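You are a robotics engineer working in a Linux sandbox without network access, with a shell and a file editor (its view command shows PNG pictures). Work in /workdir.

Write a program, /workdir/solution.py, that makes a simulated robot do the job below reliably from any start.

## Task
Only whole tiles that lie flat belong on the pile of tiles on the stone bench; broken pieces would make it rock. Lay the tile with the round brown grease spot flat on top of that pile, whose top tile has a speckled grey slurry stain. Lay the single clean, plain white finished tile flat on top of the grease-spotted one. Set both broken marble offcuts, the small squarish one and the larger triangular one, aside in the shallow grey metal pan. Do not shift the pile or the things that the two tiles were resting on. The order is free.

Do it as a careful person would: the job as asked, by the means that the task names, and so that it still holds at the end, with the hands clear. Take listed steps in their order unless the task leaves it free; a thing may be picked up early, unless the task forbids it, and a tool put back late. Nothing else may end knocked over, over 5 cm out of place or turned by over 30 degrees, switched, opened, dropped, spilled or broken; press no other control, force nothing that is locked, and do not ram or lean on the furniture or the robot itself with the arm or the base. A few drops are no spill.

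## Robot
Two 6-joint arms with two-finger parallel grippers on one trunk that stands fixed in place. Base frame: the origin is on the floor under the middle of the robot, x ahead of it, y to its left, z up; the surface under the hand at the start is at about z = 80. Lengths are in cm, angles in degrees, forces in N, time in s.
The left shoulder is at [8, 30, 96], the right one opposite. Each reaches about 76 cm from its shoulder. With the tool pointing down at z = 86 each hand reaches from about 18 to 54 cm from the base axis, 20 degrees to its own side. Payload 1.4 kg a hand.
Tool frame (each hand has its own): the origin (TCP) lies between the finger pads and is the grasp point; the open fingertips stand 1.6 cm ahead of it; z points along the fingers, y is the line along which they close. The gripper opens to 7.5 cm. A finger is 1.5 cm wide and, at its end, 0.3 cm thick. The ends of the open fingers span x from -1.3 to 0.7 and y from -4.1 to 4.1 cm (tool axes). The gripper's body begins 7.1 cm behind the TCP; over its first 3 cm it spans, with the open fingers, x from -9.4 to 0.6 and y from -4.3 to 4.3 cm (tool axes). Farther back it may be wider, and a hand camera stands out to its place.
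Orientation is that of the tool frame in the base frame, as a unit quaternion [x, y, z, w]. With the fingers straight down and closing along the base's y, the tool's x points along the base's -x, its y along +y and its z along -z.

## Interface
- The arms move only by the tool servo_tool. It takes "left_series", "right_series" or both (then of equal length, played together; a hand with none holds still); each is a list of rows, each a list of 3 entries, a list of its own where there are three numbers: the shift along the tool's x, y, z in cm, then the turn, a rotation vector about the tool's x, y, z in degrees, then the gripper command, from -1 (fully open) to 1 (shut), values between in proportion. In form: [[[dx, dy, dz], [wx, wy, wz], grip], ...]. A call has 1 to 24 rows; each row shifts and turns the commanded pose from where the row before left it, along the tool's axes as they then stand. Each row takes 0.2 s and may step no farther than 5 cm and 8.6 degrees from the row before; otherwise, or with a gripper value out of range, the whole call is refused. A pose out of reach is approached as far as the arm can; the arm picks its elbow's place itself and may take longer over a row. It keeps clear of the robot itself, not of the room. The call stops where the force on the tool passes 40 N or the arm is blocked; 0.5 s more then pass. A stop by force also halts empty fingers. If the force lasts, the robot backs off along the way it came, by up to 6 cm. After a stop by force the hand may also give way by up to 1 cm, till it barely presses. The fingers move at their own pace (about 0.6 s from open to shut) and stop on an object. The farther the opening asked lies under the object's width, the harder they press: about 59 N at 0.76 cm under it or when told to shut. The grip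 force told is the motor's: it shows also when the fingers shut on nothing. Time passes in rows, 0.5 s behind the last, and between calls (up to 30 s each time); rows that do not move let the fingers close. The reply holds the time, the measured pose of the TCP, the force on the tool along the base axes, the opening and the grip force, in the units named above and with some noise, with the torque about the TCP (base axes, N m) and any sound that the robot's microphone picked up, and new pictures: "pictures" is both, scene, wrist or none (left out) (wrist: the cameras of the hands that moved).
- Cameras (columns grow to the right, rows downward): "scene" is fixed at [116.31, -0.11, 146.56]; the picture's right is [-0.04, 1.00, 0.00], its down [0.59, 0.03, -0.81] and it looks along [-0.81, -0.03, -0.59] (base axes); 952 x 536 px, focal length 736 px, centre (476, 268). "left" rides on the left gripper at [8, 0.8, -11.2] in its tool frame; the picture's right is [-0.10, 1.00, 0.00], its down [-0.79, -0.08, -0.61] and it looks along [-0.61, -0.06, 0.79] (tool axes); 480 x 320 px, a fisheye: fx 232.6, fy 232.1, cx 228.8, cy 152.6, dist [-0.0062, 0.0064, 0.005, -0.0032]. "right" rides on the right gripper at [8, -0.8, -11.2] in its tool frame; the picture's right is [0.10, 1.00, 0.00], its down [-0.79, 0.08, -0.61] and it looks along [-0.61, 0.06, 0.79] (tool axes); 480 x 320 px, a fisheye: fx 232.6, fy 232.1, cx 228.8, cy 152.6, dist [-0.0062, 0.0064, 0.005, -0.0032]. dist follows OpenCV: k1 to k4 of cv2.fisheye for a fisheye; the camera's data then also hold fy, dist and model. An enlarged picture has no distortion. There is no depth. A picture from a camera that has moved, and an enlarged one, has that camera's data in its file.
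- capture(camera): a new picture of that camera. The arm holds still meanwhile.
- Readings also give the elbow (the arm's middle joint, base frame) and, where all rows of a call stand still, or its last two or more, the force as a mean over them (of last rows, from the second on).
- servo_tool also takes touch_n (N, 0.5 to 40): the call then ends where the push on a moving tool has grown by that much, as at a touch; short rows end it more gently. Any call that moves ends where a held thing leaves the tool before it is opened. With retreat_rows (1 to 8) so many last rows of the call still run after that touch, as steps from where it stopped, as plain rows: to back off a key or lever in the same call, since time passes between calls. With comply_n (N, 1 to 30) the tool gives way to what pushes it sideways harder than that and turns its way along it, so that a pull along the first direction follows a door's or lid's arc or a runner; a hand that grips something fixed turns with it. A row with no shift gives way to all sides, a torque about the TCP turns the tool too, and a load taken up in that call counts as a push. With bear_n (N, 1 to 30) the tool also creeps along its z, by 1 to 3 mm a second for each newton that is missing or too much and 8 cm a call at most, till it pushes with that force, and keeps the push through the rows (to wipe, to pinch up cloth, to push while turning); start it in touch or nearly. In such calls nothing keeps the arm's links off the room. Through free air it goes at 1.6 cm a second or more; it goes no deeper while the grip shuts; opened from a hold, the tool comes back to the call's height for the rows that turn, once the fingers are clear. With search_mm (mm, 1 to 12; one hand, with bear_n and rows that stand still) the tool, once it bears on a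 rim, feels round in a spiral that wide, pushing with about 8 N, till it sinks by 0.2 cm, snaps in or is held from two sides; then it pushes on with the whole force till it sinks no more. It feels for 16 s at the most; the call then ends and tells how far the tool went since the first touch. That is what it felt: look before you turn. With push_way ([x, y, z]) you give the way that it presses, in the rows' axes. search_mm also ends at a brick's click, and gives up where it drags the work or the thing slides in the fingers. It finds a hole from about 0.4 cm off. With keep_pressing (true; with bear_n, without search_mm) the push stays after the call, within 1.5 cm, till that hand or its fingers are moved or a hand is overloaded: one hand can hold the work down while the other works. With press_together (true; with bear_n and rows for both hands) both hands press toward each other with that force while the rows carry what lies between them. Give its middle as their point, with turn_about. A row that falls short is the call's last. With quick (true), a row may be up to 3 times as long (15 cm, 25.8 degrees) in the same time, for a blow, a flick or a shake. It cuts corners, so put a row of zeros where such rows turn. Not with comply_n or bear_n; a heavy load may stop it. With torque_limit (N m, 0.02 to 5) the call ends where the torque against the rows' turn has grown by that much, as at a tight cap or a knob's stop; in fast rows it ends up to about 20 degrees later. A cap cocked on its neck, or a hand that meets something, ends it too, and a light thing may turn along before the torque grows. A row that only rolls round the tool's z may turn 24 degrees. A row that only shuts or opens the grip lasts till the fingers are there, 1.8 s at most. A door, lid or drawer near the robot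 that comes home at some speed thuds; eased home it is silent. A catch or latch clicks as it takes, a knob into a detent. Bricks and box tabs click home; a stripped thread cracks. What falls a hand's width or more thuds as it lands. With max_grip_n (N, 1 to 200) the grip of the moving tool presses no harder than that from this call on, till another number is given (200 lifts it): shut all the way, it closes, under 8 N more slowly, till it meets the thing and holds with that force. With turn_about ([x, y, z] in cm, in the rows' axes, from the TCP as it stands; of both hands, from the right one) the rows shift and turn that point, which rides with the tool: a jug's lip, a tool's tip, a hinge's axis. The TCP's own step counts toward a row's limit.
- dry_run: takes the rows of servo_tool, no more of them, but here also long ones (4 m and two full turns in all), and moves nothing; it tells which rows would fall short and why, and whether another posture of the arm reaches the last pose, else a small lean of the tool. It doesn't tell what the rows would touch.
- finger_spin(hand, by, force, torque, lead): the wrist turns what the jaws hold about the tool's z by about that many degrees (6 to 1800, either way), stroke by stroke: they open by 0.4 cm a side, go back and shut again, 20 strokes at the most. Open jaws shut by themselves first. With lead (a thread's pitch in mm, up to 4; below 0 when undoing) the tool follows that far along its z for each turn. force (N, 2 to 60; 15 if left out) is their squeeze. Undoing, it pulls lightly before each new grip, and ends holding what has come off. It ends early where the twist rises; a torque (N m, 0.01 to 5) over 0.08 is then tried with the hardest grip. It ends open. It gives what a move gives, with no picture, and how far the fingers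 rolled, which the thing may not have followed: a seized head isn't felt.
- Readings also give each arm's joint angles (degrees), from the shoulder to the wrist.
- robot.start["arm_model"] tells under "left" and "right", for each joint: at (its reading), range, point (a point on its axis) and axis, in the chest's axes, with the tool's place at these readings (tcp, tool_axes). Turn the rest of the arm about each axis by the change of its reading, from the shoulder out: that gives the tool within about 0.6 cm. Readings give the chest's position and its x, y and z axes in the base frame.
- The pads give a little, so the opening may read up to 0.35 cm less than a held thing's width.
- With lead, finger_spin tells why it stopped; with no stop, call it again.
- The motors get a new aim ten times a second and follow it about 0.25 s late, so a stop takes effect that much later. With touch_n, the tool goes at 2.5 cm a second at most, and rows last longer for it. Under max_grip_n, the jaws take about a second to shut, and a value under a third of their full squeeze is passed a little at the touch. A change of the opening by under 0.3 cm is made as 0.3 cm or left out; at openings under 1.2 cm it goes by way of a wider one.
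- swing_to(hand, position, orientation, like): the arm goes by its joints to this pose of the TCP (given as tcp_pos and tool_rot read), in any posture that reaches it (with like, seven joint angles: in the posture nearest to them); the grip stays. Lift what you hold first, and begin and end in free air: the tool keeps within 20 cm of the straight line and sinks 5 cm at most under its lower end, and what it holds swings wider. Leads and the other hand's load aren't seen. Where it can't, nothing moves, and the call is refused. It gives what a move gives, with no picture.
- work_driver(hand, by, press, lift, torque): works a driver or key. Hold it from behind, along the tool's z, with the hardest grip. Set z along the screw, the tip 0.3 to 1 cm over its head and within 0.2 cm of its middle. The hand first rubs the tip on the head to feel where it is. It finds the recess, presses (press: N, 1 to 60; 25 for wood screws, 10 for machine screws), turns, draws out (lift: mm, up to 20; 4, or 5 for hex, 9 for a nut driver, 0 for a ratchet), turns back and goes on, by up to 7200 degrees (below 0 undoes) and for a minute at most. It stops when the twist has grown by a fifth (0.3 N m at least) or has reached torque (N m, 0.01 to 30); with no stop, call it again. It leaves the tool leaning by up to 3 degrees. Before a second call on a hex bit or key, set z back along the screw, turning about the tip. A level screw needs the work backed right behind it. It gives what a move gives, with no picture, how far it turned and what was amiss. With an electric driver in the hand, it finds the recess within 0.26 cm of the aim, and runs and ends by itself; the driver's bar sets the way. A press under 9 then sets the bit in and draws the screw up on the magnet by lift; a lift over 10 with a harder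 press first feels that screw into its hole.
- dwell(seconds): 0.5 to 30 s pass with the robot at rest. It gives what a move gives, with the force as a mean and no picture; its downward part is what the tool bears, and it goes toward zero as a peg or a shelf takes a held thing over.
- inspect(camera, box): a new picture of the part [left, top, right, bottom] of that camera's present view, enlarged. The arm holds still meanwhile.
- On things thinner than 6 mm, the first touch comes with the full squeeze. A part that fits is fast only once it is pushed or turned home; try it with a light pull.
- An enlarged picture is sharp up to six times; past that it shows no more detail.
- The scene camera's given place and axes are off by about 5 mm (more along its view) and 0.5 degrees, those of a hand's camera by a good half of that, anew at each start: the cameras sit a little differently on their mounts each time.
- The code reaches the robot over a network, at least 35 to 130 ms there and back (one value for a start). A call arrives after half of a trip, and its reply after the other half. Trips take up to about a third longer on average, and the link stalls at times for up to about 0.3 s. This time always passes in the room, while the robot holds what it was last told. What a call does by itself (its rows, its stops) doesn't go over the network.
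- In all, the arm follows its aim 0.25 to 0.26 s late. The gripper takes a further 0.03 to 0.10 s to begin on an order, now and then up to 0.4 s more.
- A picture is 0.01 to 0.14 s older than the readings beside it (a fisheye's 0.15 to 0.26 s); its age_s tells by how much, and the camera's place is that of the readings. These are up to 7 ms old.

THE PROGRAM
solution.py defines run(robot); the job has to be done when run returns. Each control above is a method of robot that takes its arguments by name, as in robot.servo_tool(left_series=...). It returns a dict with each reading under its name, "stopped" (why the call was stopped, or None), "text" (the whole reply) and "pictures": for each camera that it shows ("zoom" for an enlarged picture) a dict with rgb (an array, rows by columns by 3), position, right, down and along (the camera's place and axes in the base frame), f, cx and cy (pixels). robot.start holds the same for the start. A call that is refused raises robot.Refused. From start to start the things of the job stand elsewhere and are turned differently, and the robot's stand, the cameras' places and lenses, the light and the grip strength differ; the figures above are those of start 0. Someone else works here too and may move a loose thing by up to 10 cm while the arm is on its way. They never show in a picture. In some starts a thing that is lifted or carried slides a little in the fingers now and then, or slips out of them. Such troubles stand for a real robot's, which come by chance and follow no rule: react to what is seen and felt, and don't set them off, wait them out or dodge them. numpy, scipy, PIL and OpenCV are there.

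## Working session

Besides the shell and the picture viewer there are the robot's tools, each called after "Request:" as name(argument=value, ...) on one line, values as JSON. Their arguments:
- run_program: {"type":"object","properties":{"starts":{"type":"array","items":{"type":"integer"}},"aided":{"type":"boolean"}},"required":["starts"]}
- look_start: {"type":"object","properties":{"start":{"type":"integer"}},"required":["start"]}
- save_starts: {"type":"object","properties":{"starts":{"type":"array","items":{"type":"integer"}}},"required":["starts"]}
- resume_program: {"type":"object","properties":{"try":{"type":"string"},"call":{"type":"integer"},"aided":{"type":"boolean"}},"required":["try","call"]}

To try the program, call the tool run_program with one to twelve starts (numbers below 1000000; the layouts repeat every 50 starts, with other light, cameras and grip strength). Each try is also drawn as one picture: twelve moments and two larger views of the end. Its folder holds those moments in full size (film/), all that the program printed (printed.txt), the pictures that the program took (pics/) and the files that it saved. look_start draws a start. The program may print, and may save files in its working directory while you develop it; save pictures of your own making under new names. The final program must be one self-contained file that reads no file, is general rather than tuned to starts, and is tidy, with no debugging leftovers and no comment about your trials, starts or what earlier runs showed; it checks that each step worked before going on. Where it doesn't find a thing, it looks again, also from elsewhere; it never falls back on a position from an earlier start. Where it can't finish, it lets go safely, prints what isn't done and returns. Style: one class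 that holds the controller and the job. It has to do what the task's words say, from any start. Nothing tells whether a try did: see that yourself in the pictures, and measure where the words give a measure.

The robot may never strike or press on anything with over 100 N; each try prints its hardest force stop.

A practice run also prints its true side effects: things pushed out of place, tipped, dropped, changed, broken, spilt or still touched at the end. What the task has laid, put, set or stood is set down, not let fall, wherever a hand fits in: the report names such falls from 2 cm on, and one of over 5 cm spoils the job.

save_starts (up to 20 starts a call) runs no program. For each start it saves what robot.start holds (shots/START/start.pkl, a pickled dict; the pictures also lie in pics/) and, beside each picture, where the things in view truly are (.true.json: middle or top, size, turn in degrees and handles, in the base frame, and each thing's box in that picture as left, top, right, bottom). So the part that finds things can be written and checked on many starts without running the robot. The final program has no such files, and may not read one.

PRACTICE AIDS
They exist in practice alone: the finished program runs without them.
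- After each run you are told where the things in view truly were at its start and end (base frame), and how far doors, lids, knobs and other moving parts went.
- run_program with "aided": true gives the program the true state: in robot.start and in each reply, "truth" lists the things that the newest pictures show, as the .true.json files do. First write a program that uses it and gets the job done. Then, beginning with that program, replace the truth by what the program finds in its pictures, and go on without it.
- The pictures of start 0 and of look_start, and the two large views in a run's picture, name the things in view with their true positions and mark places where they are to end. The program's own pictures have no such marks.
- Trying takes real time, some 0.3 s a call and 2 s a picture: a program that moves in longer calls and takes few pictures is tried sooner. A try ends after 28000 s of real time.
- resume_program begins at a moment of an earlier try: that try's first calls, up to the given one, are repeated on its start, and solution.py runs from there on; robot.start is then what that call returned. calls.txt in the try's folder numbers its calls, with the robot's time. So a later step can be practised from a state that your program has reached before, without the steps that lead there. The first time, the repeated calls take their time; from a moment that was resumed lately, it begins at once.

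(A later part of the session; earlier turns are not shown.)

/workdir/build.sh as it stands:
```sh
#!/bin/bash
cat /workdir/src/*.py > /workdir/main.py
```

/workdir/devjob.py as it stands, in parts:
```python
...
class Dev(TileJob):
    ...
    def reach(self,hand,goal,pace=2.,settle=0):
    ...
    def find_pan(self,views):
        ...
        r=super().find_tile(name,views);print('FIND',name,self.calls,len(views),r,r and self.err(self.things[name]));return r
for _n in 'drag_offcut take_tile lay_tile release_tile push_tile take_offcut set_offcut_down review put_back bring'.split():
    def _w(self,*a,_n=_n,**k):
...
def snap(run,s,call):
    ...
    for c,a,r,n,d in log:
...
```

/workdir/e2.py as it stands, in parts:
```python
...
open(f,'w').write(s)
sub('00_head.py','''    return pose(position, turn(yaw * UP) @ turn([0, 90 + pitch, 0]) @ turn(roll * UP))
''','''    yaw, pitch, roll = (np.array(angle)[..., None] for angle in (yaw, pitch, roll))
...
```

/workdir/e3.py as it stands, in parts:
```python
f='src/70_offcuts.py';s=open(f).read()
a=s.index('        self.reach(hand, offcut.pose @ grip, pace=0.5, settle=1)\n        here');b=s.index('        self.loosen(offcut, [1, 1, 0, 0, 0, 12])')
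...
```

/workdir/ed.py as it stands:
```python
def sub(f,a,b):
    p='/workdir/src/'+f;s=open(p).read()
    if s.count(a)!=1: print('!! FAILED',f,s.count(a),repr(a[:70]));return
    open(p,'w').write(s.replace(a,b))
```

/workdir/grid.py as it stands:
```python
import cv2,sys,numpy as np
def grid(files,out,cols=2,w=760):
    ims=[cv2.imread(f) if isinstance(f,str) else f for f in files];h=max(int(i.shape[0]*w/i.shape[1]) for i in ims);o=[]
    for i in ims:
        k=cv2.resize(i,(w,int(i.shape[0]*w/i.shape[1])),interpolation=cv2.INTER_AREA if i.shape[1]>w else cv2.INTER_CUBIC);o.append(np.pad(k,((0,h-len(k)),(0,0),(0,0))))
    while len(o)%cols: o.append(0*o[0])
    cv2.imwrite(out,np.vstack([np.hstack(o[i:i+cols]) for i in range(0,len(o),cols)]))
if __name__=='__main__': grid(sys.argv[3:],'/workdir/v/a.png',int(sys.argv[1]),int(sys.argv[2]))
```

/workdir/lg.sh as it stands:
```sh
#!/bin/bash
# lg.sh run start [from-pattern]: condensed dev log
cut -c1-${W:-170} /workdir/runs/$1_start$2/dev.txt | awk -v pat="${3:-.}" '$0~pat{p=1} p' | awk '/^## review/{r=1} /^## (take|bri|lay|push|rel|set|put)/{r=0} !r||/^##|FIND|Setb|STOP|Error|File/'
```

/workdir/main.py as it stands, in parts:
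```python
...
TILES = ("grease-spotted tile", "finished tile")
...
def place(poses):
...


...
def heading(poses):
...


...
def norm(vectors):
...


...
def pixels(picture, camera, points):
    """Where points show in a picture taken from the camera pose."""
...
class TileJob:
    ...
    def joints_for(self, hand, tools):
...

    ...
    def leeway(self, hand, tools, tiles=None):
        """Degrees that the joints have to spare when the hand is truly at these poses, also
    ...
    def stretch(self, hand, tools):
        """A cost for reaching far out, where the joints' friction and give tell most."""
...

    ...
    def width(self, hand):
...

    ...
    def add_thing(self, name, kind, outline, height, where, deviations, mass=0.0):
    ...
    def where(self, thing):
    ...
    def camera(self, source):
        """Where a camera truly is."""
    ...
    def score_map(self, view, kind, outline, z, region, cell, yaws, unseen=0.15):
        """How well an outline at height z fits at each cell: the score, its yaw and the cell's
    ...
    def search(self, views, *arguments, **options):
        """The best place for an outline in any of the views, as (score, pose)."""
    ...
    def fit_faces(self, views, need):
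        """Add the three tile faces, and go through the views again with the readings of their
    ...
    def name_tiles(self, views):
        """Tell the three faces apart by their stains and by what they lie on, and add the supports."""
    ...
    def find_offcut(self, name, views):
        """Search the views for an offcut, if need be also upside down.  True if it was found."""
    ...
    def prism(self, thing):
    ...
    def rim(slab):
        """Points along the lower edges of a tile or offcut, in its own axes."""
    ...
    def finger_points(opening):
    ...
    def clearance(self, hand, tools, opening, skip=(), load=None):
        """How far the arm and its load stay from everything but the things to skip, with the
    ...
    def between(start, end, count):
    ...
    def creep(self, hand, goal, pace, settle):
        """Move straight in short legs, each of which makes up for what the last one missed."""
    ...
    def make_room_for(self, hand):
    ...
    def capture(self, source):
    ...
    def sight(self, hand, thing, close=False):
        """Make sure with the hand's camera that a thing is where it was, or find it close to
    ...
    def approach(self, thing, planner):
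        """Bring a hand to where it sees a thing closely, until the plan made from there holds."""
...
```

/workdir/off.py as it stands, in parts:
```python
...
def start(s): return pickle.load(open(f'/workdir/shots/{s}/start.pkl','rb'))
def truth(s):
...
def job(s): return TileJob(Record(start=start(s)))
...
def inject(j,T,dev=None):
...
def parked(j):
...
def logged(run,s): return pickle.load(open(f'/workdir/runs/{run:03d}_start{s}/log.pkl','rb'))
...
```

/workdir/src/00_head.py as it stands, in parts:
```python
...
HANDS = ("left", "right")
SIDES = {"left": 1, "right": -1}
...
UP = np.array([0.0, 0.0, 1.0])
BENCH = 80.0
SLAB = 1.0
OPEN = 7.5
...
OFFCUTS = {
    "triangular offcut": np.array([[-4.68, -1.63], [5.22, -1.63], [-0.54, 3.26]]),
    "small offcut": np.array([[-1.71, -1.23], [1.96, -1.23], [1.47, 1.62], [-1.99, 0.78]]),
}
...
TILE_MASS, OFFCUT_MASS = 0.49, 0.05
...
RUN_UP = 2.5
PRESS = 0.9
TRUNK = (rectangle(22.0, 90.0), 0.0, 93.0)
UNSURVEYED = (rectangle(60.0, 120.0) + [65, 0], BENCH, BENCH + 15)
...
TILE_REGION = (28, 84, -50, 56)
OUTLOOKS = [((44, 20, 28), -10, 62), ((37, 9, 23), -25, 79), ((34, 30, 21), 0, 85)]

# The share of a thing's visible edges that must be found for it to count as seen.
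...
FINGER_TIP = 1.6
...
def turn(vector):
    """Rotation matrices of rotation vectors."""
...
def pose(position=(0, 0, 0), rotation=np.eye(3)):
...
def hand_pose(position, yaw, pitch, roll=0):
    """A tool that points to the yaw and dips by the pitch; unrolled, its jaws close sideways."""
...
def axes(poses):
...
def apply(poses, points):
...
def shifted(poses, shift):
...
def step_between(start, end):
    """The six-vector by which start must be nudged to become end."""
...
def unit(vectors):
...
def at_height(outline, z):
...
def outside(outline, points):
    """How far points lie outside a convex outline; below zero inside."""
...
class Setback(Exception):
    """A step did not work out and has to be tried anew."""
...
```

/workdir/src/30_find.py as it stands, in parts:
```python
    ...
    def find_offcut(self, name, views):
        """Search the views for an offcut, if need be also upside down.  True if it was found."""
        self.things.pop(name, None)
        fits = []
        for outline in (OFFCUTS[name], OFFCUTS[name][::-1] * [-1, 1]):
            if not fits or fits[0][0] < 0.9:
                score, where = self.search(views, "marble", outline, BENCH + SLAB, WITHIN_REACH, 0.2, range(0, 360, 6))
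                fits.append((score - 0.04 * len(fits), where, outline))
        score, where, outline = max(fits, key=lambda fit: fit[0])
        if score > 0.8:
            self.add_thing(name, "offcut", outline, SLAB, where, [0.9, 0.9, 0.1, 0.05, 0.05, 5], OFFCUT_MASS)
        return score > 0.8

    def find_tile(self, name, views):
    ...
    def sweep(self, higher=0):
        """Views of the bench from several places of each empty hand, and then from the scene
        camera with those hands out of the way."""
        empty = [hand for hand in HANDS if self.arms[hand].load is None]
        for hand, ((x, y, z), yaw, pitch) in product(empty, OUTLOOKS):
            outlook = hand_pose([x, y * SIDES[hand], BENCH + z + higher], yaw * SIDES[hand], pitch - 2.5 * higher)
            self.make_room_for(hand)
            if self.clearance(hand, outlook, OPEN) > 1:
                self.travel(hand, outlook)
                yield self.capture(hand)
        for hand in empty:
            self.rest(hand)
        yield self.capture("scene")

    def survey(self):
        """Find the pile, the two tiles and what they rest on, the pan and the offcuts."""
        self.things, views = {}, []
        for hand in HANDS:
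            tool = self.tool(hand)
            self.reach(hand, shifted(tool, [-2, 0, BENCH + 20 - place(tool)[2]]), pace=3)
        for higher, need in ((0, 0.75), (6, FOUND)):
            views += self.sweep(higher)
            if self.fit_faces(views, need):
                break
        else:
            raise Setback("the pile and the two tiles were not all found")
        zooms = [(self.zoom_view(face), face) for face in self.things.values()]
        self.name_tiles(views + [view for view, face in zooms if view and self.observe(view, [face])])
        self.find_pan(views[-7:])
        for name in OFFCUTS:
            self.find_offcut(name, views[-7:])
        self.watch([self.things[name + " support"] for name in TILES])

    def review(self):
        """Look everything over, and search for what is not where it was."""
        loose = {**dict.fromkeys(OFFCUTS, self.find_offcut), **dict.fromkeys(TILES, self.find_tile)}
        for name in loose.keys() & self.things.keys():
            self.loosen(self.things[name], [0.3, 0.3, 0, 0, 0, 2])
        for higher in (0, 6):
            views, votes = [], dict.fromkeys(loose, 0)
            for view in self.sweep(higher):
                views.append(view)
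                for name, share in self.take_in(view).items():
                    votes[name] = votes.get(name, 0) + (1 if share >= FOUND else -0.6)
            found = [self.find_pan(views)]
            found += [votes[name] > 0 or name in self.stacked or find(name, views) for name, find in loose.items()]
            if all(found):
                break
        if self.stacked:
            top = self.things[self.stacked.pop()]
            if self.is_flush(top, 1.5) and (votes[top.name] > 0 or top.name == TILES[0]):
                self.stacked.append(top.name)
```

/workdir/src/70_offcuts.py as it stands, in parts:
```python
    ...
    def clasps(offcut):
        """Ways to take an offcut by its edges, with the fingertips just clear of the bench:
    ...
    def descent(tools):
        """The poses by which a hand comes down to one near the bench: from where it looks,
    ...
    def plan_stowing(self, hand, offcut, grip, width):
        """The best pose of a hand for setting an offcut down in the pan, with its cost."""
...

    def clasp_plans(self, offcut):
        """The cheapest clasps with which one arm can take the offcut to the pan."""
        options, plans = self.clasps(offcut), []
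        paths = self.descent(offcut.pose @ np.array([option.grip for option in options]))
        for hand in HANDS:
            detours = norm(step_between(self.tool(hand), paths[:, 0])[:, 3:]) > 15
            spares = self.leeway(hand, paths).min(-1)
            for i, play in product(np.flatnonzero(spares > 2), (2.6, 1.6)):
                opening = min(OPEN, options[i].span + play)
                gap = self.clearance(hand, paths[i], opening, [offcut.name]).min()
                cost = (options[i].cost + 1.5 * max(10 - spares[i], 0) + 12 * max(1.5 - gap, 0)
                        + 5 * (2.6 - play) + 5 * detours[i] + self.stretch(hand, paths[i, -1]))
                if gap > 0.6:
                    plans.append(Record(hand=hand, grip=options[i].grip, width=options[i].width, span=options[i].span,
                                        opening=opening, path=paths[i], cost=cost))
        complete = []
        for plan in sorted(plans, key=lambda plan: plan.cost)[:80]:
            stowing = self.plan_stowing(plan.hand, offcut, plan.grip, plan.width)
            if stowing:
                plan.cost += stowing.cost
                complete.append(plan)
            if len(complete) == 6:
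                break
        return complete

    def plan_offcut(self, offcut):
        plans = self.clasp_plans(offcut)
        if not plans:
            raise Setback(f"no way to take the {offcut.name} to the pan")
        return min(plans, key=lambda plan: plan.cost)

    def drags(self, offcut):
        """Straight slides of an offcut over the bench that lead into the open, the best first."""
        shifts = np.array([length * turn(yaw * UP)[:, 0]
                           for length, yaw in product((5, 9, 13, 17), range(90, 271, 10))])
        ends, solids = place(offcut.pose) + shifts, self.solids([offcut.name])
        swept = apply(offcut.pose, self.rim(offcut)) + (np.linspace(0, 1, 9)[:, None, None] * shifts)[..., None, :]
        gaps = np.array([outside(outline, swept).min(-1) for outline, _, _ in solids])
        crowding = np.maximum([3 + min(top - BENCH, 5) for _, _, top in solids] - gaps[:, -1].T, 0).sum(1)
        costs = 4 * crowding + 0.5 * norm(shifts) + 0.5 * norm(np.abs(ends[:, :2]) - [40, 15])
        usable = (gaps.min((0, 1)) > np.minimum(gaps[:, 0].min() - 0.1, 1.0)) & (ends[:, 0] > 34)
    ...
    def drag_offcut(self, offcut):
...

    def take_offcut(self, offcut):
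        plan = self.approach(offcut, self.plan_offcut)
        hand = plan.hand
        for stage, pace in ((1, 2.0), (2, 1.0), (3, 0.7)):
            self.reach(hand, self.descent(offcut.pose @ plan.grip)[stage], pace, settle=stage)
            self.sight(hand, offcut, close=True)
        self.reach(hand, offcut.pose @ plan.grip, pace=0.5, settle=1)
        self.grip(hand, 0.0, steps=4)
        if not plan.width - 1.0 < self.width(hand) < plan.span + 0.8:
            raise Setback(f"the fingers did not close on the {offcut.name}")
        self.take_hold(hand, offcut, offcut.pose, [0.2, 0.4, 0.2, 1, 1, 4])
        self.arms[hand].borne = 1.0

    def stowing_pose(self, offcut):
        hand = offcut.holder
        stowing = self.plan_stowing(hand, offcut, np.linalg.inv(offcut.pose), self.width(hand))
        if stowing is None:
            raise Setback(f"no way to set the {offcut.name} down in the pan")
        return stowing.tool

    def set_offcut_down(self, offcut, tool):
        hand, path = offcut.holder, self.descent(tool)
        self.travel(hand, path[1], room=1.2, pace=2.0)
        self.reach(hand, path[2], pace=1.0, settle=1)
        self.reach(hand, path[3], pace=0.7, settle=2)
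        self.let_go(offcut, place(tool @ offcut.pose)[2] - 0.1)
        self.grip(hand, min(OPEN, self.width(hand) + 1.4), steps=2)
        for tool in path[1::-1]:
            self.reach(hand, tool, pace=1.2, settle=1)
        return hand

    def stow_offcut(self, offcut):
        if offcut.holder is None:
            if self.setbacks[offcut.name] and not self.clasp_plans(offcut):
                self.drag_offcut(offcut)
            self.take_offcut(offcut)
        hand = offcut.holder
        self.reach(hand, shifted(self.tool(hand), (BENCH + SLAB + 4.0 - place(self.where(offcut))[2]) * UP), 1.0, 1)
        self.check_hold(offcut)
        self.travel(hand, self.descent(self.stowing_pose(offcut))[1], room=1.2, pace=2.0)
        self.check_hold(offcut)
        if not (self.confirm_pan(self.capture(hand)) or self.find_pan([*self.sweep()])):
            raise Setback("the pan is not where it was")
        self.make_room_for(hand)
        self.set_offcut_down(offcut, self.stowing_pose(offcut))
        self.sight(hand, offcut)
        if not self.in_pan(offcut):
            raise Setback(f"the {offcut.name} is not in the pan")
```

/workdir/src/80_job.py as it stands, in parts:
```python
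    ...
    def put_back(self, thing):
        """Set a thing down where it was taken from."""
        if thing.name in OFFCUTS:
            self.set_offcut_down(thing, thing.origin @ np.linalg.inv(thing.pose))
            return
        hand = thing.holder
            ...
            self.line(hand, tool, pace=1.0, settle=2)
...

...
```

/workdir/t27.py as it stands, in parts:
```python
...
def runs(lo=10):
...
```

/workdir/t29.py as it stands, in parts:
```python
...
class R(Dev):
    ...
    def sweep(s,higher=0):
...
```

```bash
cd /workdir; W=200 ./lg.sh 016 18 | grep -v "^ obs\|^ reach\|^ grip.*[1-9] -> \|^ bear" | head -70
```

```text
FIND pan 30 7 True [0.25 0.35 0.  ]/1.0
FIND triangular offcut 30 7 False False
FIND small offcut 30 7 True [1.1 0.  0. ]/-3.0
## bring 32 t=28 ['triangular offcut']
Setback: the triangular offcut or its place was not found
## review 33 t=52 []
FIND pan 56 7 True [0.  0.1 0. ]/1.0
FIND triangular offcut 56 7 False False
FIND pan 79 7 True [ 0.   -0.15  0.  ]/1.0
FIND triangular offcut 79 7 True [0.2 0.2 0. ]/-3.0
## bring 79 t=109 ['small offcut']
## take_offcut 79 t=109 ['small offcut']
Setback: no way to take the small offcut to the pan
## review 80 t=118 []
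FIND pan 103 7 True [ 0.   -0.15  0.  ]/1.0
## bring 103 t=142 ['grease-spotted tile']
## take_tile 103 t=142 ['grease-spotted tile']
 grip right call 119 0.0 -> 0.99 50.0 moved [-0.03 -0.03 -0.21 -0.07 -0.16 -0.06] F [-1.9, -0.4, 0.2]
## lay_tile 120 t=175 ['grease-spotted tile']
## release_tile 137 t=190 ['grease-spotted tile', np.float64(91.83100522976395), np.float64(0.0)]
## push_tile 152 t=205 ['grease-spotted tile']
## bring 166 t=221 ['finished tile']
## take_tile 166 t=221 ['finished tile']
 grip left call 185 0.0 -> 0.99 54.0 moved [ 0.01 -0.07  0.12 -0.62 -0.16  0.09] F [0.9, -1.4, -3.0]
## lay_tile 186 t=259 ['finished tile']
## release_tile 202 t=273 ['finished tile', np.float64(92.8366816134128), np.float64(0.0)]
## push_tile 217 t=288 ['finished tile']
## bring 232 t=305 ['triangular offcut']
## take_offcut 232 t=305 ['triangular offcut']
 grip right call 252 0.0 -> 4.8 57.9 moved [ 0.03 -0.09 -0.02 -0.34 -0.11 -0.06] F [1.1, 0.4, 0.5]
FIND confirm pan 259 True [0.4  0.25 0.  ]/1.0
## set_offcut_down 259 t=335 ['triangular offcut']
## bring 272 t=348 ['small offcut']
## take_offcut 272 t=348 ['small offcut']
 grip left call 292 0.0 -> 4.36 56.8 moved [ 0.09 -0.03  0.02 -0.06 -0.14 -0.02] F [-3.6, 0.0, 1.3]
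Setback: no way to set the small offcut down in the pan
## put_back 296 t=381 ['small offcut']
## set_offcut_down 296 t=381 ['small offcut']
## review 310 t=396 []
FIND pan 333 7 True [ 0.   -0.15  0.  ]/1.0
## bring 333 t=419 ['small offcut']
## drag_offcut 333 t=419 ['small offcut']
Setback: the small offcut is not where it was
 grip left call 341 2.0 -> 2.0 0.0 moved [ 0.02 -0.04  0.01  0.    0.   -0.  ] F [-2.6, 1.5, 1.0]
## review 342 t=454 []
FIND pan 365 7 True [0.  0.1 0. ]/1.0
FIND small offcut 365 7 True [ 0.7 -0.3  0. ]/-2.0
## bring 365 t=479 ['small offcut']
## drag_offcut 365 t=479 ['small offcut']
Setback: the small offcut is not where it was
## review 384 t=523 []
FIND pan 407 7 True [0.  0.1 0. ]/1.0
FIND small offcut 407 7 True [ 0.7 -0.3  0. ]/-2.0
## bring 407 t=547 ['small offcut']
## drag_offcut 407 t=547 ['small offcut']
Setback: the small offcut is not where it was
## review 424 t=590 []
FIND pan 447 7 True [ 0.   -0.15  0.  ]/1.0
FIND small offcut 447 7 True [ 0.7 -0.3  0. ]/-2.0
## bring 447 t=613 ['small offcut']
## drag_offcut 447 t=613 ['small offcut']
Setback: the small offcut is not where it was
## review 467 t=656 []
FIND pan 490 7 True [0.25 0.1  0.  ]/1.0
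FIND small offcut 490 7 True [ 0.7 -0.3  0. ]/-2.0
## bring 490 t=680 ['small offcut']
## drag_offcut 490 t=680 ['small offcut']
Setback: the small offcut is not where it was
## review 510 t=726 []
FIND pan 533 7 True [0.  0.1 0. ]/1.0
```

```bash
cd /workdir; awk '/^## bring 365/{p=1} /^## review 384/{p=0} p' runs/016_start18/dev.txt | cut -c1-220; awk '/^## bring 272/{p=1} /^## review 310/{p=0} p' runs/016_start18/dev.txt | grep -v "^ obs.*\(marb\|pile\|rack\|wheel\|fini\|tria\)" | cut -c1-200; ls runs/016_start18/ | grep "o03[678]"
```

```text
## bring 365 t=479 ['small offcut']
## drag_offcut 365 t=479 ['small offcut']
 reach left call 367 [56.44 11.81 90.21] miss [ 0.07  0.09  0.11  0.07  0.06 -0.01] F [4.0, -1.6, -0.1] w 0.0
 obs 368 l d0.2 fini 0.96 [ 0.48 -0.29 -0.16]/-0.1
 obs 368 l d0.0 rack 0.83 [ 0.46 -0.85  0.06]/0.3
 obs 368 l d0.1 wheel 1.00 [ 0.39 -0.21 -0.21]/0.2
 obs 368 l d0.0 smal 1.00 [ 0.3  -0.23 -0.01]/-0.4
 reach left call 371 [59.99 10.82 86.52] miss [ 0.1  -0.02  0.13 -0.03 -0.34  0.22] F [-6.8, 2.6, 0.8] w 0.0
 obs 372 l d0.2 fini 0.93 [ 0.49 -0.3  -0.16]/-0.0
 obs 372 l d0.0 rack 1.00 [ 0.47 -0.86  0.06]/0.2
 obs 372 l d0.1 wheel 1.00 [ 0.41 -0.22 -0.21]/0.2
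 obs 372 l d0.0 smal 0.82 [ 0.44 -0.21 -0.04]/-0.5
 reach left call 374 [60.13 10.84 84.49] miss [ 0.02 -0.02 -0.07 -0.18  0.05  0.08] F [4.6, -1.6, -0.5] w 0.0
 obs 375 l d0.0 fini 0.92 [ 0.49 -0.3  -0.15]/0.0
 obs 375 l d0.0 wheel 1.00 [ 0.4  -0.22 -0.21]/0.2
 obs 375 l d0.1 smal 0.75 [ 0.47 -0.22 -0.04]/-0.5
 reach left call 376 [60.15 10.83 81.59] miss [ 0.44 -0.23  0.83 -0.63 -1.38  0.12] F [-1.9, -0.2, 3.2] w 0.0
 reach left call 378 [43.85 13.55 82.42] miss [-0.46  0.11 -0.66  0.77  1.61 -0.54] F [3.5, -0.5, -0.9] w 0.0
 reach left call 380 [43.38 13.66 85.76] miss [ 0.14 -0.08  0.22 -0.07 -0.06 -0.16] F [-3.2, 2.1, 0.8] w 0.0
 reach left call 382 [39.46 14.75 89.46] miss [-0.19  0.05 -0.35  0.15  0.49  0.29] F [-0.7, 1.1, 2.8] w 0.0
 obs 383 l d0.1 fini 0.89 [ 0.49 -0.3  -0.15]/0.0
 obs 383 l d0.1 rack 0.88 [ 0.47 -0.86  0.06]/0.3
 obs 383 l d0.1 wheel 1.00 [ 0.39 -0.22 -0.21]/0.2
 obs 383 l d0.1 tria 0.83 [-0.36  0.07 -0.15]/0.0
 obs 383 l d0.0 smal 0.06 [-16.74   2.84  -0.04]/-0.5
 obs 383 l d0.0 smal 0.10 [-16.74   2.84  -0.04]/-0.5
Setback: the small offcut is not where it was
## bring 272 t=348 ['small offcut']
## take_offcut 272 t=348 ['small offcut']
 reach right call 274 [ 30. -44. 102.] miss [ 0.06  0.04  0.11 -0.22 -0.09  0.29] F [-1.2, -0.4, -0.2] w 6.18
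 reach left call 276 [48.61 13.46 89.16] miss [-0.01  0.16 -0.19  0.01 -0.09  0.19] F [3.4, -1.0, -2.3] w 7.5
 obs 277 l d0.1 smal 1.00 [ 0.54 -0.31 -0.18]/-0.5
 reach left call 279 [51.42 10.49 85.49] miss [ 0.1   0.03  0.21 -0.3  -0.34  0.19] F [-1.9, 2.0, 1.3] w 7.5
 obs 280 l d0.2 smal 0.97 [ 0.53 -0.32 -0.17]/-0.5
 reach left call 283 [51.41 10.48 83.5 ] miss [-0.09  0.1  -0.27  0.08  0.1   0.29] F [1.2, 0.5, 0.1] w 7.5
 obs 284 l d0.1 smal 0.97 [ 0.53 -0.32 -0.17]/-0.5
 reach left call 286 [51.41 10.48 81.5 ] miss [-0.01 -0.06 -0.03  0.03 -0.1  -0.02] F [4.2, -1.7, 0.6] w 7.5
 obs 287 l d0.0 smal 0.94 [ 0.53 -0.32 -0.17]/-0.5
 reach left call 288 [51.41 10.48 81.5 ] miss [-0.01 -0.03  0.07 -0.23 -0.03 -0.1 ] F [-4.7, 0.6, 1.4] w 7.5
 grip left call 292 0.0 -> 4.36 56.8 moved [ 0.09 -0.03  0.02 -0.06 -0.14 -0.02] F [-3.6, 0.0, 1.3]
 reach left call 294 [51.48 10.42 85.76] miss [ 0.09 -0.02  0.28  0.15  0.08  0.06] F [1.0, -0.8, -0.9] w 4.36
 obs 295 l d0.0 smal 0.72 [ 0.54 -0.35 -0.05]/-0.3
Setback: no way to set the small offcut down in the pan
## put_back 296 t=381 ['small offcut']
## set_offcut_down 296 t=381 ['small offcut']
 reach left call 298 [51.57 10.49 85.57] miss [-0.12  0.2  -0.2   0.38  0.5   0.29] F [-3.7, 1.7, 0.8] w 4.36
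 reach left call 299 [51.57 10.49 83.57] miss [ 0.03 -0.08  0.03  0.03  0.05  0.06] F [-0.1, -0.7, 2.1] w 4.36
 reach left call 302 [51.57 10.49 81.57] miss [ 0.05  0.09  0.07 -0.23 -0.33  0.29] F [0.4, -1.0, -0.6] w 4.36
 grip left call 304 5.76 -> 5.76 0.0 moved [-0.15  0.07 -0.1   0.15  0.49  0.1 ] F [3.8, -1.3, -1.0]
 reach left call 306 [51.57 10.49 85.57] miss [ 0.02  0.11  0.05 -0.05  0.04 -0.09] F [2.5, -1.3, -1.3] w 5.76
 reach left call 308 [48.76 13.48 89.23] miss [-0.06 -0.07 -0.02  0.16  0.04  0.04] F [0.9, -0.9, -0.4] w 5.76
 grip left call 309 7.5 -> 7.46 0.1 moved [-0.09 -0.08 -0.07 -0.24  0.11 -0.32] F [3.8, -0.3, -1.0]
o0362_right.jpg
o0365_scene.jpg
o0368_left.jpg
o0372_left.jpg
o0375_left.jpg
o0383_left.jpg
o0387_left.jpg
```

```bash
cd /workdir; cat > t36.py <<'E'
from devjob import *
from grid import grid
ims=[]
for run,lo,hi in ((15,0,28),(16,0,28),(16,33,57)):
    st,log=logged(run,18)
    for c,a,r,n,d in log:
        if c=='capture' and lo<=n<=hi and a['camera']!='left':
            j,v=snap(run,18,n);j.things={k:t for k,t in j.things.items() if 'offcut' not in str(k)}
            sc,w=j.search([v],"marble",OFFCUTS['triangular offcut'],81,WITHIN_REACH,.2,range(0,360,6))
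            print(run,n,a['camera'],round(sc,2),place(w),heading(w).round())
            if run==16 and n<29:
                p=pixels(v.picture,v.camera,np.array([[44.2,-38.4,81]]))[0].astype(int);print('   px',p)
                im=np.pad(v.picture['rgb'][:,:,::-1],((200,200),(200,200),(0,0)));p=np.clip(p+200,70,np.array(im.shape[1::-1])-70)
                ims.append(im[p[1]-60:p[1]+60,p[0]-70:p[0]+70].copy())
grid(ims,'v/a.png',4,350)
E
timeout 400 python t36.py
```

```text
15 18 right 0.44 [54.2 10.8 81. ] -72.0
15 21 right 0.34 [ 53.4 -45.   81. ] -174.0
15 24 right 0.75 [ 43.8 -37.6  81. ] 180.0
15 27 scene 0.74 [ 44.4 -38.8  81. ] 180.0
16 18 right 0.4 [54. 11. 81.] -66.0
   px [109 -47]
16 21 right 0.36 [ 53.2 -45.   81. ] -174.0
   px [43  1]
16 24 right 0.74 [ 43.6 -37.6  81. ] 180.0
   px [170 107]
16 27 scene 0.74 [ 44.4 -38.8  81. ] 180.0
   px [297 300]
16 47 right 0.48 [ 58.8 -14.2  81. ] 36.0
16 50 right 0.53 [ 44.8 -37.6  81. ] 180.0
16 53 right 0.69 [ 44.4 -38.2  81. ] 180.0
16 56 scene 0.77 [ 45.  -38.2  81. ] 180.0
```

View /workdir/v/a.png

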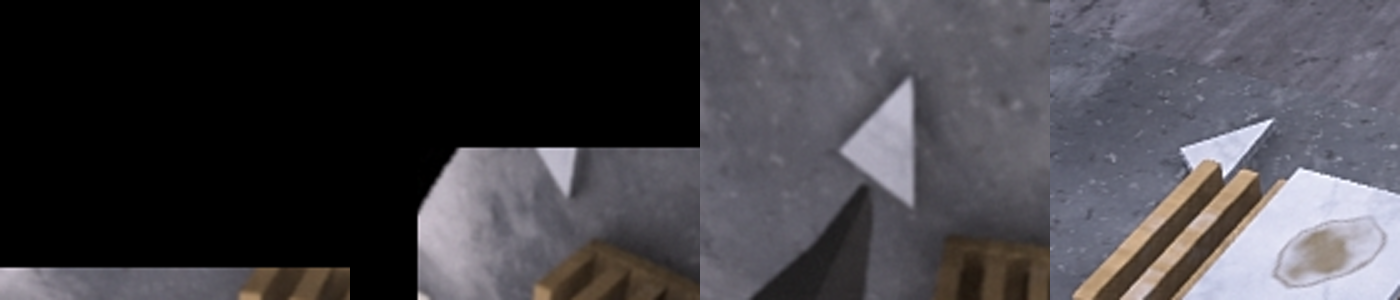

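```bash
cd /workdir; cat t27.py | head -20; cat > t37.py <<'E'
from t29 import *
seen=set()
for r,s in runs(6)[::-1]:
    if s in seen: continue
    seen.add(s);st,log=logged(r,s);j=R(Record(start=st));j.L=log;j.T=T=truth(s%50);j.out='';j.new=r>12
    V=list(j.sweep())
    if not j.fit_faces(V,.5): print(s,'faces');continue
    j.name_tiles(V);out=''
    for n in OFFCUTS:
        tr=[];fa=[]
        for v in V:
            sc,yw,pl=j.score_map(v,'marble',OFFCUTS[n],81,WITHIN_REACH,.2,range(0,360,6))
            d=norm(pl[...,:2]-T[n]['centre'][:2]);tr.append(sc[d<2.5].max());k=np.unravel_index((sc*(d>5)).argmax(),sc.shape);fa.append((sc[k],pl[k][:2]))
        f=max(fa,key=lambda x:x[0])
        out+=' | %s %s false %.2f %s'%(n[:2],np.sort(tr)[::-1][:3],f[0],f[1].round())
        j.find_offcut(n,[V[int(np.argmax(tr))]])
    print('%2d'%s,out,flush=True)
E
timeout 570 python t37.py
```

```text
from off import *
import glob,re
def runs(lo=10):
    for p in sorted(glob.glob('/workdir/runs/*/log.pkl')):
        r,s=map(int,re.findall(r'(\d+)_start(\d+)',p)[0])
        if r>=lo: yield r,s
if __name__=='__main__':
  seen=set()
  for r,s in runs():
    if s in seen: continue
    seen.add(s);st,log=logged(r,s);T=truth(s%50);out=''
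    for c,a,rep,n,d in [e for e in log if e[0]=='capture'][:6]:
        j=TileJob(Record(start=st));j.reply=rep;v=j.view(a['camera'],rep['pictures'][a['camera']])
        P=[f for z in np.arange(BENCH+4,BENCH+19,2.) for f in j.search(v,'marble',TILE,z,(32,84,-48,56),.4,range(0,180,6),count=4)]
        eye=place(v.camera);C=[np.array(T[k]['centre'])+[0,0,.5] for k in(TILES[0],'pile',TILES[1])];o=''
        for c in C:
            m=[(sc,w) for sc,w in P if norm(np.cross(unit(place(w)-eye),c-eye))<6]
            if m: sc,w=max(m,key=lambda f:f[0]);o+=' %2.0f%s'%(100*sc,' ' if norm(place(w)-c)<3.5 else '!')
            else: o+=' -- '
        bad=[sc for sc,w in P if all(norm(np.cross(unit(place(w)-eye),c-eye))>=6 for c in C)]Traceback (most recent call last):
  File "/workdir/t37.py", line 3, in <module>
    for r,s in runs(6)[::-1]:
               ~~~~~~~^^^^^^
TypeError: 'generator' object is not subscriptable
```

```bash
cd /workdir; sed -i 's/runs(6)\[::-1\]/list(runs(10))[::-1]/' t37.py; timeout 570 python t37.py
```

```text
18  | tr [0.76 0.75 0.74] false 0.58 [53. 13.] | sm [0.97 0.95 0.95] false 0.65 [52. 15.]
 7  | tr [0.99 0.93 0.85] false 0.53 [46. 17.] | sm [0.98 0.97 0.96] false 0.69 [52. 18.]
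66  | tr [0.99 0.98 0.88] false 0.53 [ 50. -11.] | sm [0.99 0.98 0.98] false 0.62 [52. 14.]
64  | tr [0.99 0.98 0.92] false 0.59 [37. 30.] | sm [0.96 0.95 0.88] false 0.72 [36. 29.]
63  | tr [0.99 0.98 0.9 ] false 0.48 [ 61. -49.] | sm [0.98 0.98 0.97] false 0.66 [50. 18.]
61  | tr [0.99 0.97 0.63] false 0.53 [51. 43.] | sm [0.99 0.99 0.98] false 0.62 [ 49. -31.]
56  | tr [0.99 0.98 0.89] false 0.53 [56. -8.] | sm [0.98 0.96 0.95] false 0.74 [51. 14.]
39  | tr [0.97 0.97 0.88] false 0.57 [35. 14.] | sm [0.97 0.96 0.95] false 0.74 [51. 18.]
12  | tr [0.99 0.99 0.98] false 0.52 [43. 16.] | sm [0.98 0.97 0.97] false 0.60 [50. 18.]
10  | tr [0.98 0.98 0.57] false 0.52 [ 48. -18.] | sm [0.99 0.99 0.97] false 0.64 [ 61. -27.]
 5  | tr [0.98 0.96 0.91] false 0.47 [61. -1.] | sm [0.97 0.97 0.97] false 0.58 [ 43. -32.]
 4  | tr [0.99 0.98 0.96] false 0.53 [43.  2.] | sm [0.98 0.98 0.96] false 0.61 [51. 23.]
19  | tr [0.99 0.97 0.82] false 0.52 [36. 23.] | sm [0.99 0.99 0.94] false 0.56 [ 48. -19.]
16  | tr [0.99 0.97 0.95] false 0.53 [54. -9.] | sm [0.98 0.97 0.97] false 0.75 [52. 14.]
 1  | tr [1.   0.98 0.9 ] false 0.56 [57. 24.] | sm [0.98 0.95 0.93] false 0.81 [56. 25.]
 6  | tr [0.99 0.84 0.64] false 0.48 [ 47. -28.] | sm [0.93 0.93 0.91] false 0.75 [52. 14.]
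 3  | tr [0.99 0.91 0.73] false 0.52 [43. 16.] | sm [0.97 0.97 0.97] false 0.65 [ 62. -32.]
25  | tr [0.97 0.75 0.61] false 0.51 [ 56. -10.] | sm [0.98 0.96 0.96] false 0.79 [56. 21.]
14  | tr [0.99 0.98 0.89] false 0.46 [ 51. -36.] | sm [0.96 0.95 0.94] false 0.62 [ 51. -33.]
 0  | tr [0.97 0.84 0.45] false 0.52 [35. 29.] | sm [0.98 0.97 0.89] false 0.77 [52. 18.]
```

```bash
cd /workdir; cat > e4.py <<'E'
from ed import sub
f='src/70_offcuts.py';s=open(f).read()
a=s.index('    def clasp_plans(self');b=s.index('    def take_offcut')
s=s[:a]+'''    def clasp_plans(self, offcut):
        """The clasps with which an arm can take the offcut, the cheapest first."""
        options, plans = self.clasps(offcut), []
        paths = self.descent(offcut.pose @ np.array([option.grip for option in options]))
        for hand in HANDS:
            detours = norm(step_between(self.tool(hand), paths[:, 0])[:, 3:]) > 15
            spares = self.leeway(hand, paths).min(-1)
            for i, play in product(np.flatnonzero(spares > 2), (2.6, 1.6)):
                opening = min(OPEN, options[i].span + play)
                gap = self.clearance(hand, paths[i], opening, [offcut.name]).min()
                cost = (options[i].cost + 1.5 * max(10 - spares[i], 0) + 12 * max(1.5 - gap, 0)
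                        + 5 * (2.6 - play) + 5 * detours[i] + self.stretch(hand, paths[i, -1]))
                if gap > (0.4 if self.setbacks[offcut.name] else 0.7):
                    plans.append(Record(hand=hand, grip=options[i].grip, width=options[i].width,
                                        span=options[i].span, opening=opening, path=paths[i], cost=cost))
        return sorted(plans, key=lambda plan: plan.cost)

    def plan_offcut(self, offcut):
        """The cheapest clasp with which one arm can take the offcut to the pan; after a setback,
        if need be one with which it can only be brought closer."""
        plans, complete = self.clasp_plans(offcut), []
        for plan in plans[:80]:
            stowing = self.plan_stowing(plan.hand, offcut, plan.grip, plan.width)
            if stowing:
                plan.cost += stowing.cost
                complete.append(plan)
            if len(complete) == 6:
                break
        if not complete and not (plans and self.setbacks[offcut.name]):
            raise Setback(f"no way to take the {offcut.name} to the pan")
        return min(complete or plans, key=lambda plan: plan.cost)

    def footprints(self, offcut):
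        """The outline and height of each other thing on the bench."""
        others = [thing for thing in self.things.values() if thing is not offcut and thing.holder is None]
        return [(outline, top - BENCH) for outline, _, top in map(self.prism, others)]

    def open_spots(self, offcut):
        """Places on the bench where an offcut would lie in the open and near the pan, the best first."""
        spots = np.array(list(product(range(34, 55, 2), range(-40, 41, 2), [BENCH + SLAB])))
        crowding = sum(np.maximum(5 + min(height, 6) - outside(outline, spots), 0)
                       for outline, height in self.footprints(offcut))
        ways = norm(spots - place(self.where(offcut))) + 1.3 * norm(spots - place(self.things["pan"].pose))
        return spots[np.argsort(8 * crowding + ways)]

    def rakes(self, offcut, way):
        """Tool poses with both fingertips just behind an offcut, for sliding it along the way."""
        angles = np.array(list(product(range(-90, 91, 5), (42, 48, 55, 65, 80), range(-180, 180, 8))))
        tools = hand_pose([0, 0, 0], *angles.T) @ pose([0, 0, -FINGER_TIP])
        tools = tools[(np.abs(tools[:, 2, 1]) < 0.45) & (np.abs(tools[:, :3, 1] @ way) < 0.6)]
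        points = apply(tools, self.finger_points(RAKE))
        lowest = points[..., 2].min(1, keepdims=True)
        front = np.where(points[..., 2] < lowest + SLAB, points @ way, -np.inf).max(1, keepdims=True)
        back = (at_height(offcut.outline, 0) @ axes(offcut.pose).T @ way).min()
        tools = shifted(tools, place(offcut.pose) + (back - 0.6 - front) * way + (0.2 - SLAB - lowest) * UP)
        return tools[lowest[:, 0] > -0.8]

    def plan_raking(self, offcut):
        """A hand and its way for raking an offcut into the open."""
        shifts = self.open_spots(offcut) - place(offcut.pose)
        shifts = shifts[(norm(shifts) > 4) & (norm(shifts) < 22)]
        swept = apply(offcut.pose, self.rim(offcut)) + np.linspace(0, 1, 12)[:, None, None, None] * shifts[:, None]
        gaps = np.array([outside(outline, swept).min(-1) for outline, _ in self.footprints(offcut)])
        plans, tried = [], []
        for shift in shifts[(gaps >= np.minimum(gaps[:, :1] - 0.2, 1.0)).all((0, 1))]:
            if plans or any(norm(shift - other) < 3.5 for other in tried):
                continue
            tried.append(shift)
            for hand in HANDS:
                tools = self.rakes(offcut, unit(shift))
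                tools = tools[self.leeway(hand, tools) > 5]
                for tool in tools[np.argsort(self.clearance(hand, tools, RAKE))[-20:]] if len(tools) else ():
                    path, end = self.descent(tool), shifted(tool, shift)
                    way = np.concatenate([path, self.between(tool, end, 10), self.descent(end)])
                    gap = self.clearance(hand, way, RAKE, [offcut.name]).min()
                    if gap > 0.1 and self.leeway(hand, way).min() > 2:
                        detour = norm(step_between(self.tool(hand), path[0])[3:]) > 15
                        cost = (25 * max(1.5 - gap, 0) + 15 * norm(tool[:3, 1] @ np.c_[UP, unit(shift)])
                                + 5 * detour + self.stretch(hand, tool))
                        plans.append(Record(hand=hand, path=path, shift=shift, opening=RAKE, cost=cost))
        if not plans:
            raise Setback(f"no way to rake the {offcut.name} into the open")
        return min(plans, key=lambda plan: plan.cost)

    def rake_offcut(self, offcut):
        plan = self.approach(offcut, self.plan_raking)
        hand, grip = plan.hand, np.linalg.inv(offcut.pose) @ plan.path[-1]
        self.descend(hand, offcut, grip)
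        self.creep(hand, shifted(self.tool(hand), plan.shift), pace=0.5, settle=1)
        offcut.pose = shifted(offcut.pose, plan.shift - 0.6 * unit(plan.shift))
        self.reach(hand, shifted(self.tool(hand), -unit(plan.shift)), pace=0.5)
        for tool in self.descent(self.tool(hand))[1::-1]:
            self.reach(hand, tool, pace=1.2, settle=1)
        if not self.find_offcut(offcut.name, [self.capture(hand)]):
            raise Setback(f"the {offcut.name} did not come along")

    def descend(self, hand, offcut, grip):
        """Come down to a pose by an offcut, following it with the hand's camera."""
        for stage, pace in ((1, 2.0), (2, 1.0), (3, 0.7)):
            self.reach(hand, self.descent(offcut.pose @ grip)[stage], pace, settle=stage)
            self.sight(hand, offcut, close=True)
        self.reach(hand, offcut.pose @ grip, pace=0.5, settle=1)

'''+s[b:]
open(f,'w').write(s)
f='70_offcuts.py'
sub(f,'''        hand = plan.hand
        for stage, pace in ((1, 2.0), (2, 1.0), (3, 0.7)):
            self.reach(hand, self.descent(offcut.pose @ plan.grip)[stage], pace, settle=stage)
            self.sight(hand, offcut, close=True)
        self.reach(hand, offcut.pose @ plan.grip, pace=0.5, settle=1)
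''','''        hand = plan.hand
        self.descend(hand, offcut, plan.grip)
''')
sub(f,'''        if stowing is None:
            raise Setback(f"no way to set the {offcut.name} down in the pan")
        return stowing.tool
''','''        if stowing is None:
            self.set_offcut_down(offcut, self.parking_pose(offcut))
            raise Setback(f"the {offcut.name} needs another grip to go into the pan")
        return stowing.tool

    def parking_pose(self, offcut):
        """The pose of a hand for setting an offcut down in the open, or else where it was."""
        hand, grip = offcut.holder, np.linalg.inv(offcut.pose)
        for spot, yaw in product(self.open_spots(offcut)[:60], (0, -30, 30)):
            path = self.descent(pose(spot, turn(yaw * UP) @ axes(offcut.origin)) @ grip)
            if (self.leeway(hand, path).min() > 5
                    and self.clearance(hand, path, self.width(hand) + 1.4, load=offcut).min() > 1):
                return path[-1]
        return offcut.origin @ grip
''')
sub(f,'''        if offcut.holder is None:
            if self.setbacks[offcut.name] and not self.clasp_plans(offcut):
                self.drag_offcut(offcut)
            self.take_offcut(offcut)
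''','''        if offcut.holder is None and self.setbacks[offcut.name] and not self.clasp_plans(offcut):
            self.rake_offcut(offcut)
            offcut = self.things[offcut.name]
        if offcut.holder is None:
            self.take_offcut(offcut)
''')
sub('80_job.py','self.set_offcut_down(thing, thing.origin @ np.linalg.inv(thing.pose))','self.set_offcut_down(thing, self.parking_pose(thing))')
sub('80_job.py','"""Set a thing down where it was taken from."""','"""Set a tile down where it was taken from, or an offcut on the bench."""')
sub('00_head.py','PRESS = 0.9\n','RAKE = 1.4\n')
sub('00_head.py','''((34, 30, 21), 0, 85)]
''','''((34, 30, 21), 0, 85), ((30, 44, 22), 30, 75)]

# The score from which a match counts as that offcut; small outlines are more easily mimicked.
LIKENESS = {"triangular offcut": 0.68, "small offcut": 0.83}
''')
f='30_find.py'
sub(f,'''        if score > 0.8:
            self.add_thing(name, "offcut", outline, SLAB, where, [0.9, 0.9, 0.1, 0.05, 0.05, 5], OFFCUT_MASS)
        return score > 0.8
''','''        if score > LIKENESS[name]:
            self.add_thing(name, "offcut", outline, SLAB, where, [0.9, 0.9, 0.1, 0.05, 0.05, 5], OFFCUT_MASS)
        return name in self.things
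''')
sub(f,'''        camera with those hands out of the way."""''','''        camera with those hands out of the way.  After a setback the places vary a little."""''')
sub(f,'''            outlook = hand_pose([x, y * SIDES[hand], BENCH + z + higher], yaw * SIDES[hand], pitch - 2.5 * higher)
            self.make_room_for(hand)
            if self.clearance(hand, outlook, OPEN) > 1:
''','''            x, y = (x, y) + self.random.uniform(-3, 3, 2) * any(self.setbacks.values())
            outlook = hand_pose([x, y * SIDES[hand], BENCH + z + higher], yaw * SIDES[hand], pitch - 2.5 * higher)
            self.make_room_for(hand)
            if self.clearance(hand, outlook, OPEN) > 1 and self.leeway(hand, outlook) > 0:
''')
sub(f,'''        self.find_pan(views[-7:])
        for name in OFFCUTS:
            self.find_offcut(name, views[-7:])
''','''        self.find_pan(views)
        for name in OFFCUTS:
            self.find_offcut(name, views)
''')
E
python e4.py; ./build.sh; sed -i "s/'drag_offcut take_tile/'rake_offcut take_tile/" devjob.py
cat > t34.py <<'E'
from devjob import *
for run,call in((15,282),(16,365)):
    st,log=logged(run,18)
    j,v=snap(run,18,[e[3] for e in log if e[3]<=call][-1]);parked(j)
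    if 'small offcut' not in j.things: j.find_offcut('small offcut',[v])
    o=j.things['small offcut'];print(place(o.pose),j.open_spots(o)[:5].tolist())
    t=time.time();p=j.plan_raking(o);print(time.time()-t,p.hand,p.shift,p.cost,p.path[-1],j.clearance(p.hand,p.path,RAKE,[o.name]),j.joints_for(p.hand,p.path[-1]))
for h in HANDS:
  for hi in (0,6):
    print([ (j.leeway(h,o:=hand_pose([x, y * SIDES[h], BENCH + z + hi], yaw * SIDES[h], pitch - 2.5 * hi)).round(), j.clearance(h,o,OPEN).round(1)) for (x,y,z),yaw,pitch in OUTLOOKS])
E
timeout 300 python t34.py
```

```text
[58.89 12.77 80.95] [[40.0, 6.0, 81.0], [40.0, 8.0, 81.0], [40.0, 10.0, 81.0], [36.0, 6.0, 81.0], [38.0, 8.0, 81.0]]
0.6703910827636719 left [-18.89  -2.77   0.05] 42.33189564386707 [[-0.63 -0.3   0.72 61.88]
 [-0.24  0.95  0.19 13.07]
 [-0.74 -0.05 -0.67 81.71]
 [ 0.    0.    0.    1.  ]] [1.25 0.89 0.62 0.45] [ 22.21  51.64  77.31   9.56 116.7   30.93]
[52.04  9.89 80.76] [[40.0, 6.0, 81.0], [40.0, 8.0, 81.0], [40.0, 10.0, 81.0], [36.0, 6.0, 81.0], [38.0, 8.0, 81.0]]
0.6146032810211182 left [-12.04  -3.89   0.24] 35.29052325125893 [[-0.67 -0.05  0.74 54.59]
 [-0.15  0.99 -0.06 11.21]
 [-0.73 -0.15 -0.67 81.55]
 [ 0.    0.    0.    1.  ]] [3.54 0.89 1.23 0.47] [ 23.49  37.16 106.16  -9.8  103.63  24.61]
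[(np.float64(16.0), np.float64(8.3)), (np.float64(5.0), np.float64(7.7)), (np.float64(9.0), np.float64(8.6)), (np.float64(17.0), np.float64(8.7))]
[(np.float64(25.0), np.float64(8.6)), (np.float64(11.0), np.float64(8.4)), (np.float64(11.0), np.float64(8.6)), (np.float64(20.0), np.float64(8.4))]
[(np.float64(19.0), np.float64(8.3)), (np.float64(8.0), np.float64(7.7)), (np.float64(11.0), np.float64(8.6)), (np.float64(19.0), np.float64(8.7))]
[(np.float64(27.0), np.float64(8.6)), (np.float64(14.0), np.float64(8.4)), (np.float64(13.0), np.float64(8.6)), (np.float64(22.0), np.float64(8.4))]
```

```bash
cd /workdir; cat > e5.py <<'E'
from ed import sub
f='70_offcuts.py'
sub(f,'''    def open_spots(self, offcut):
        """Places on the bench where an offcut would lie in the open and near the pan, the best first."""
        spots = np.array(list(product(range(34, 55, 2), range(-40, 41, 2), [BENCH + SLAB])))
''','''    def open_spots(self, offcut, start):
        """Places on the bench, the best first, where an offcut would lie in the open, not far
        from the start and near the pan."""
        spots = np.array(list(product(range(34, 55, 2), range(-40, 41, 2), start[2:])))
''')
sub(f,"ways = norm(spots - place(self.where(offcut))) +","ways = norm(spots - start) +")
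sub(f,"shifts = self.open_spots(offcut) - place","shifts = self.open_spots(offcut, place(offcut.pose)) - place")
sub(f,"product(self.open_spots(offcut)[:60], ","product(self.open_spots(offcut, place(offcut.origin))[:60], ")
E
python e5.py; ./build.sh
cat > t38.py <<'E'
# planning chain for displaced offcuts
from off import *
def setup(s,gone):
    T=truth(s);j=job(s);inject(j,T);parked(j)
    for n in OFFCUTS: j.add_thing(n,'offcut',OFFCUTS[n],1.,pose([*T[n]['centre'][:2],81],turn(T[n]['yaw']*UP)),[.1]*6,.05)
    return j
def gone(j):
    for n in TILES: del j.things[n]
    j.things['pile'].pose[2,3]+=2;j.things['pile'].height+=2
def chain(j,n):
    o=j.things[n];out=''
    for k in range(5):
        try:
            if j.setbacks[n] and not j.clasp_plans(o):
                p=j.plan_raking(o);o.pose=shifted(o.pose,p.shift);out+='R%.0f'%p.cost
            p=j.plan_offcut(o);st=j.plan_stowing(p.hand,o,p.grip,p.width)
            if st:
                o.pose=st.tool@np.linalg.inv(p.grip);return out+'%s%.0f'%(p.hand[0],p.cost),True
            o.origin,o.holder,o.pose=o.pose,p.hand,np.linalg.inv(p.grip);j.reply={**j.reply,p.hand+'_width':p.width}
            w=j.parking_pose(o)@o.pose;o.holder=None;o.pose=w;out+='P';j.setbacks[n]+=1
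        except Setback:
            out+='x'
            if j.setbacks[n]: return out+'FAIL',False
            j.setbacks[n]+=1
            if TILES[0] in j.things: gone(j)
    return out+'FAIL',False
if __name__=='__main__':
  rng=np.random.default_rng(int(sys.argv[2]))
  for s in eval(sys.argv[1]):
    out=''
    for k in range(int(sys.argv[3])):
        j=setup(s,0);n=[*OFFCUTS,'pan'][k%3];o=j.things[n];p0=o.pose
        for _ in range(200):
            a=rng.uniform(0,360);o.pose=pose(place(p0)+rng.uniform(4,10)*turn(a*UP)[:,0],turn(rng.uniform(-10,10)*UP)@axes(p0))
            pts=apply(o.pose,j.rim(o))
            if min(outside(j.prism(t)[0],pts).min() for t in j.things.values() if t is not o and t.name not in TILES)>.7 and min(outside(j.prism(o)[0],apply(t.pose,j.rim(t))).min() for t in j.things.values() if t is not o and t.name not in TILES)>.7: break
        else: o.pose=p0
        at=place(o.pose)[:2].round();r=[chain(j,m) for m in OFFCUTS]
        out+=' | %s %s'%(n[0],' '.join(x[0] for x in r))+('' if all(x[1] for x in r) else ' %s %.0f'%(at,heading(p0)))
    print('%2d'%s,out,flush=True)
E
cp main.py /tmp/main_t38.py; (timeout 3000 python t38.py "range(40)" 0 6 > t38.txt 2>&1 &) ; sleep 100; cat t38.txt
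```

```text
 0  | t r25 l44 | s r24 xl51 | p r21 l49 | t xR10r19 l38 | s r24 l56 | p r21 l49
 1  | t r22 l38 | s r19 l35 | p r22 l40 | t r20 l38 | s r19 xPPPPFAIL [58. 24.] -63 | p r25 l34
 2  | t r17 l33 | s r19 l45 | p r20 l25 | t r20 l34 | s r19 xl43 | p r22 l34
```

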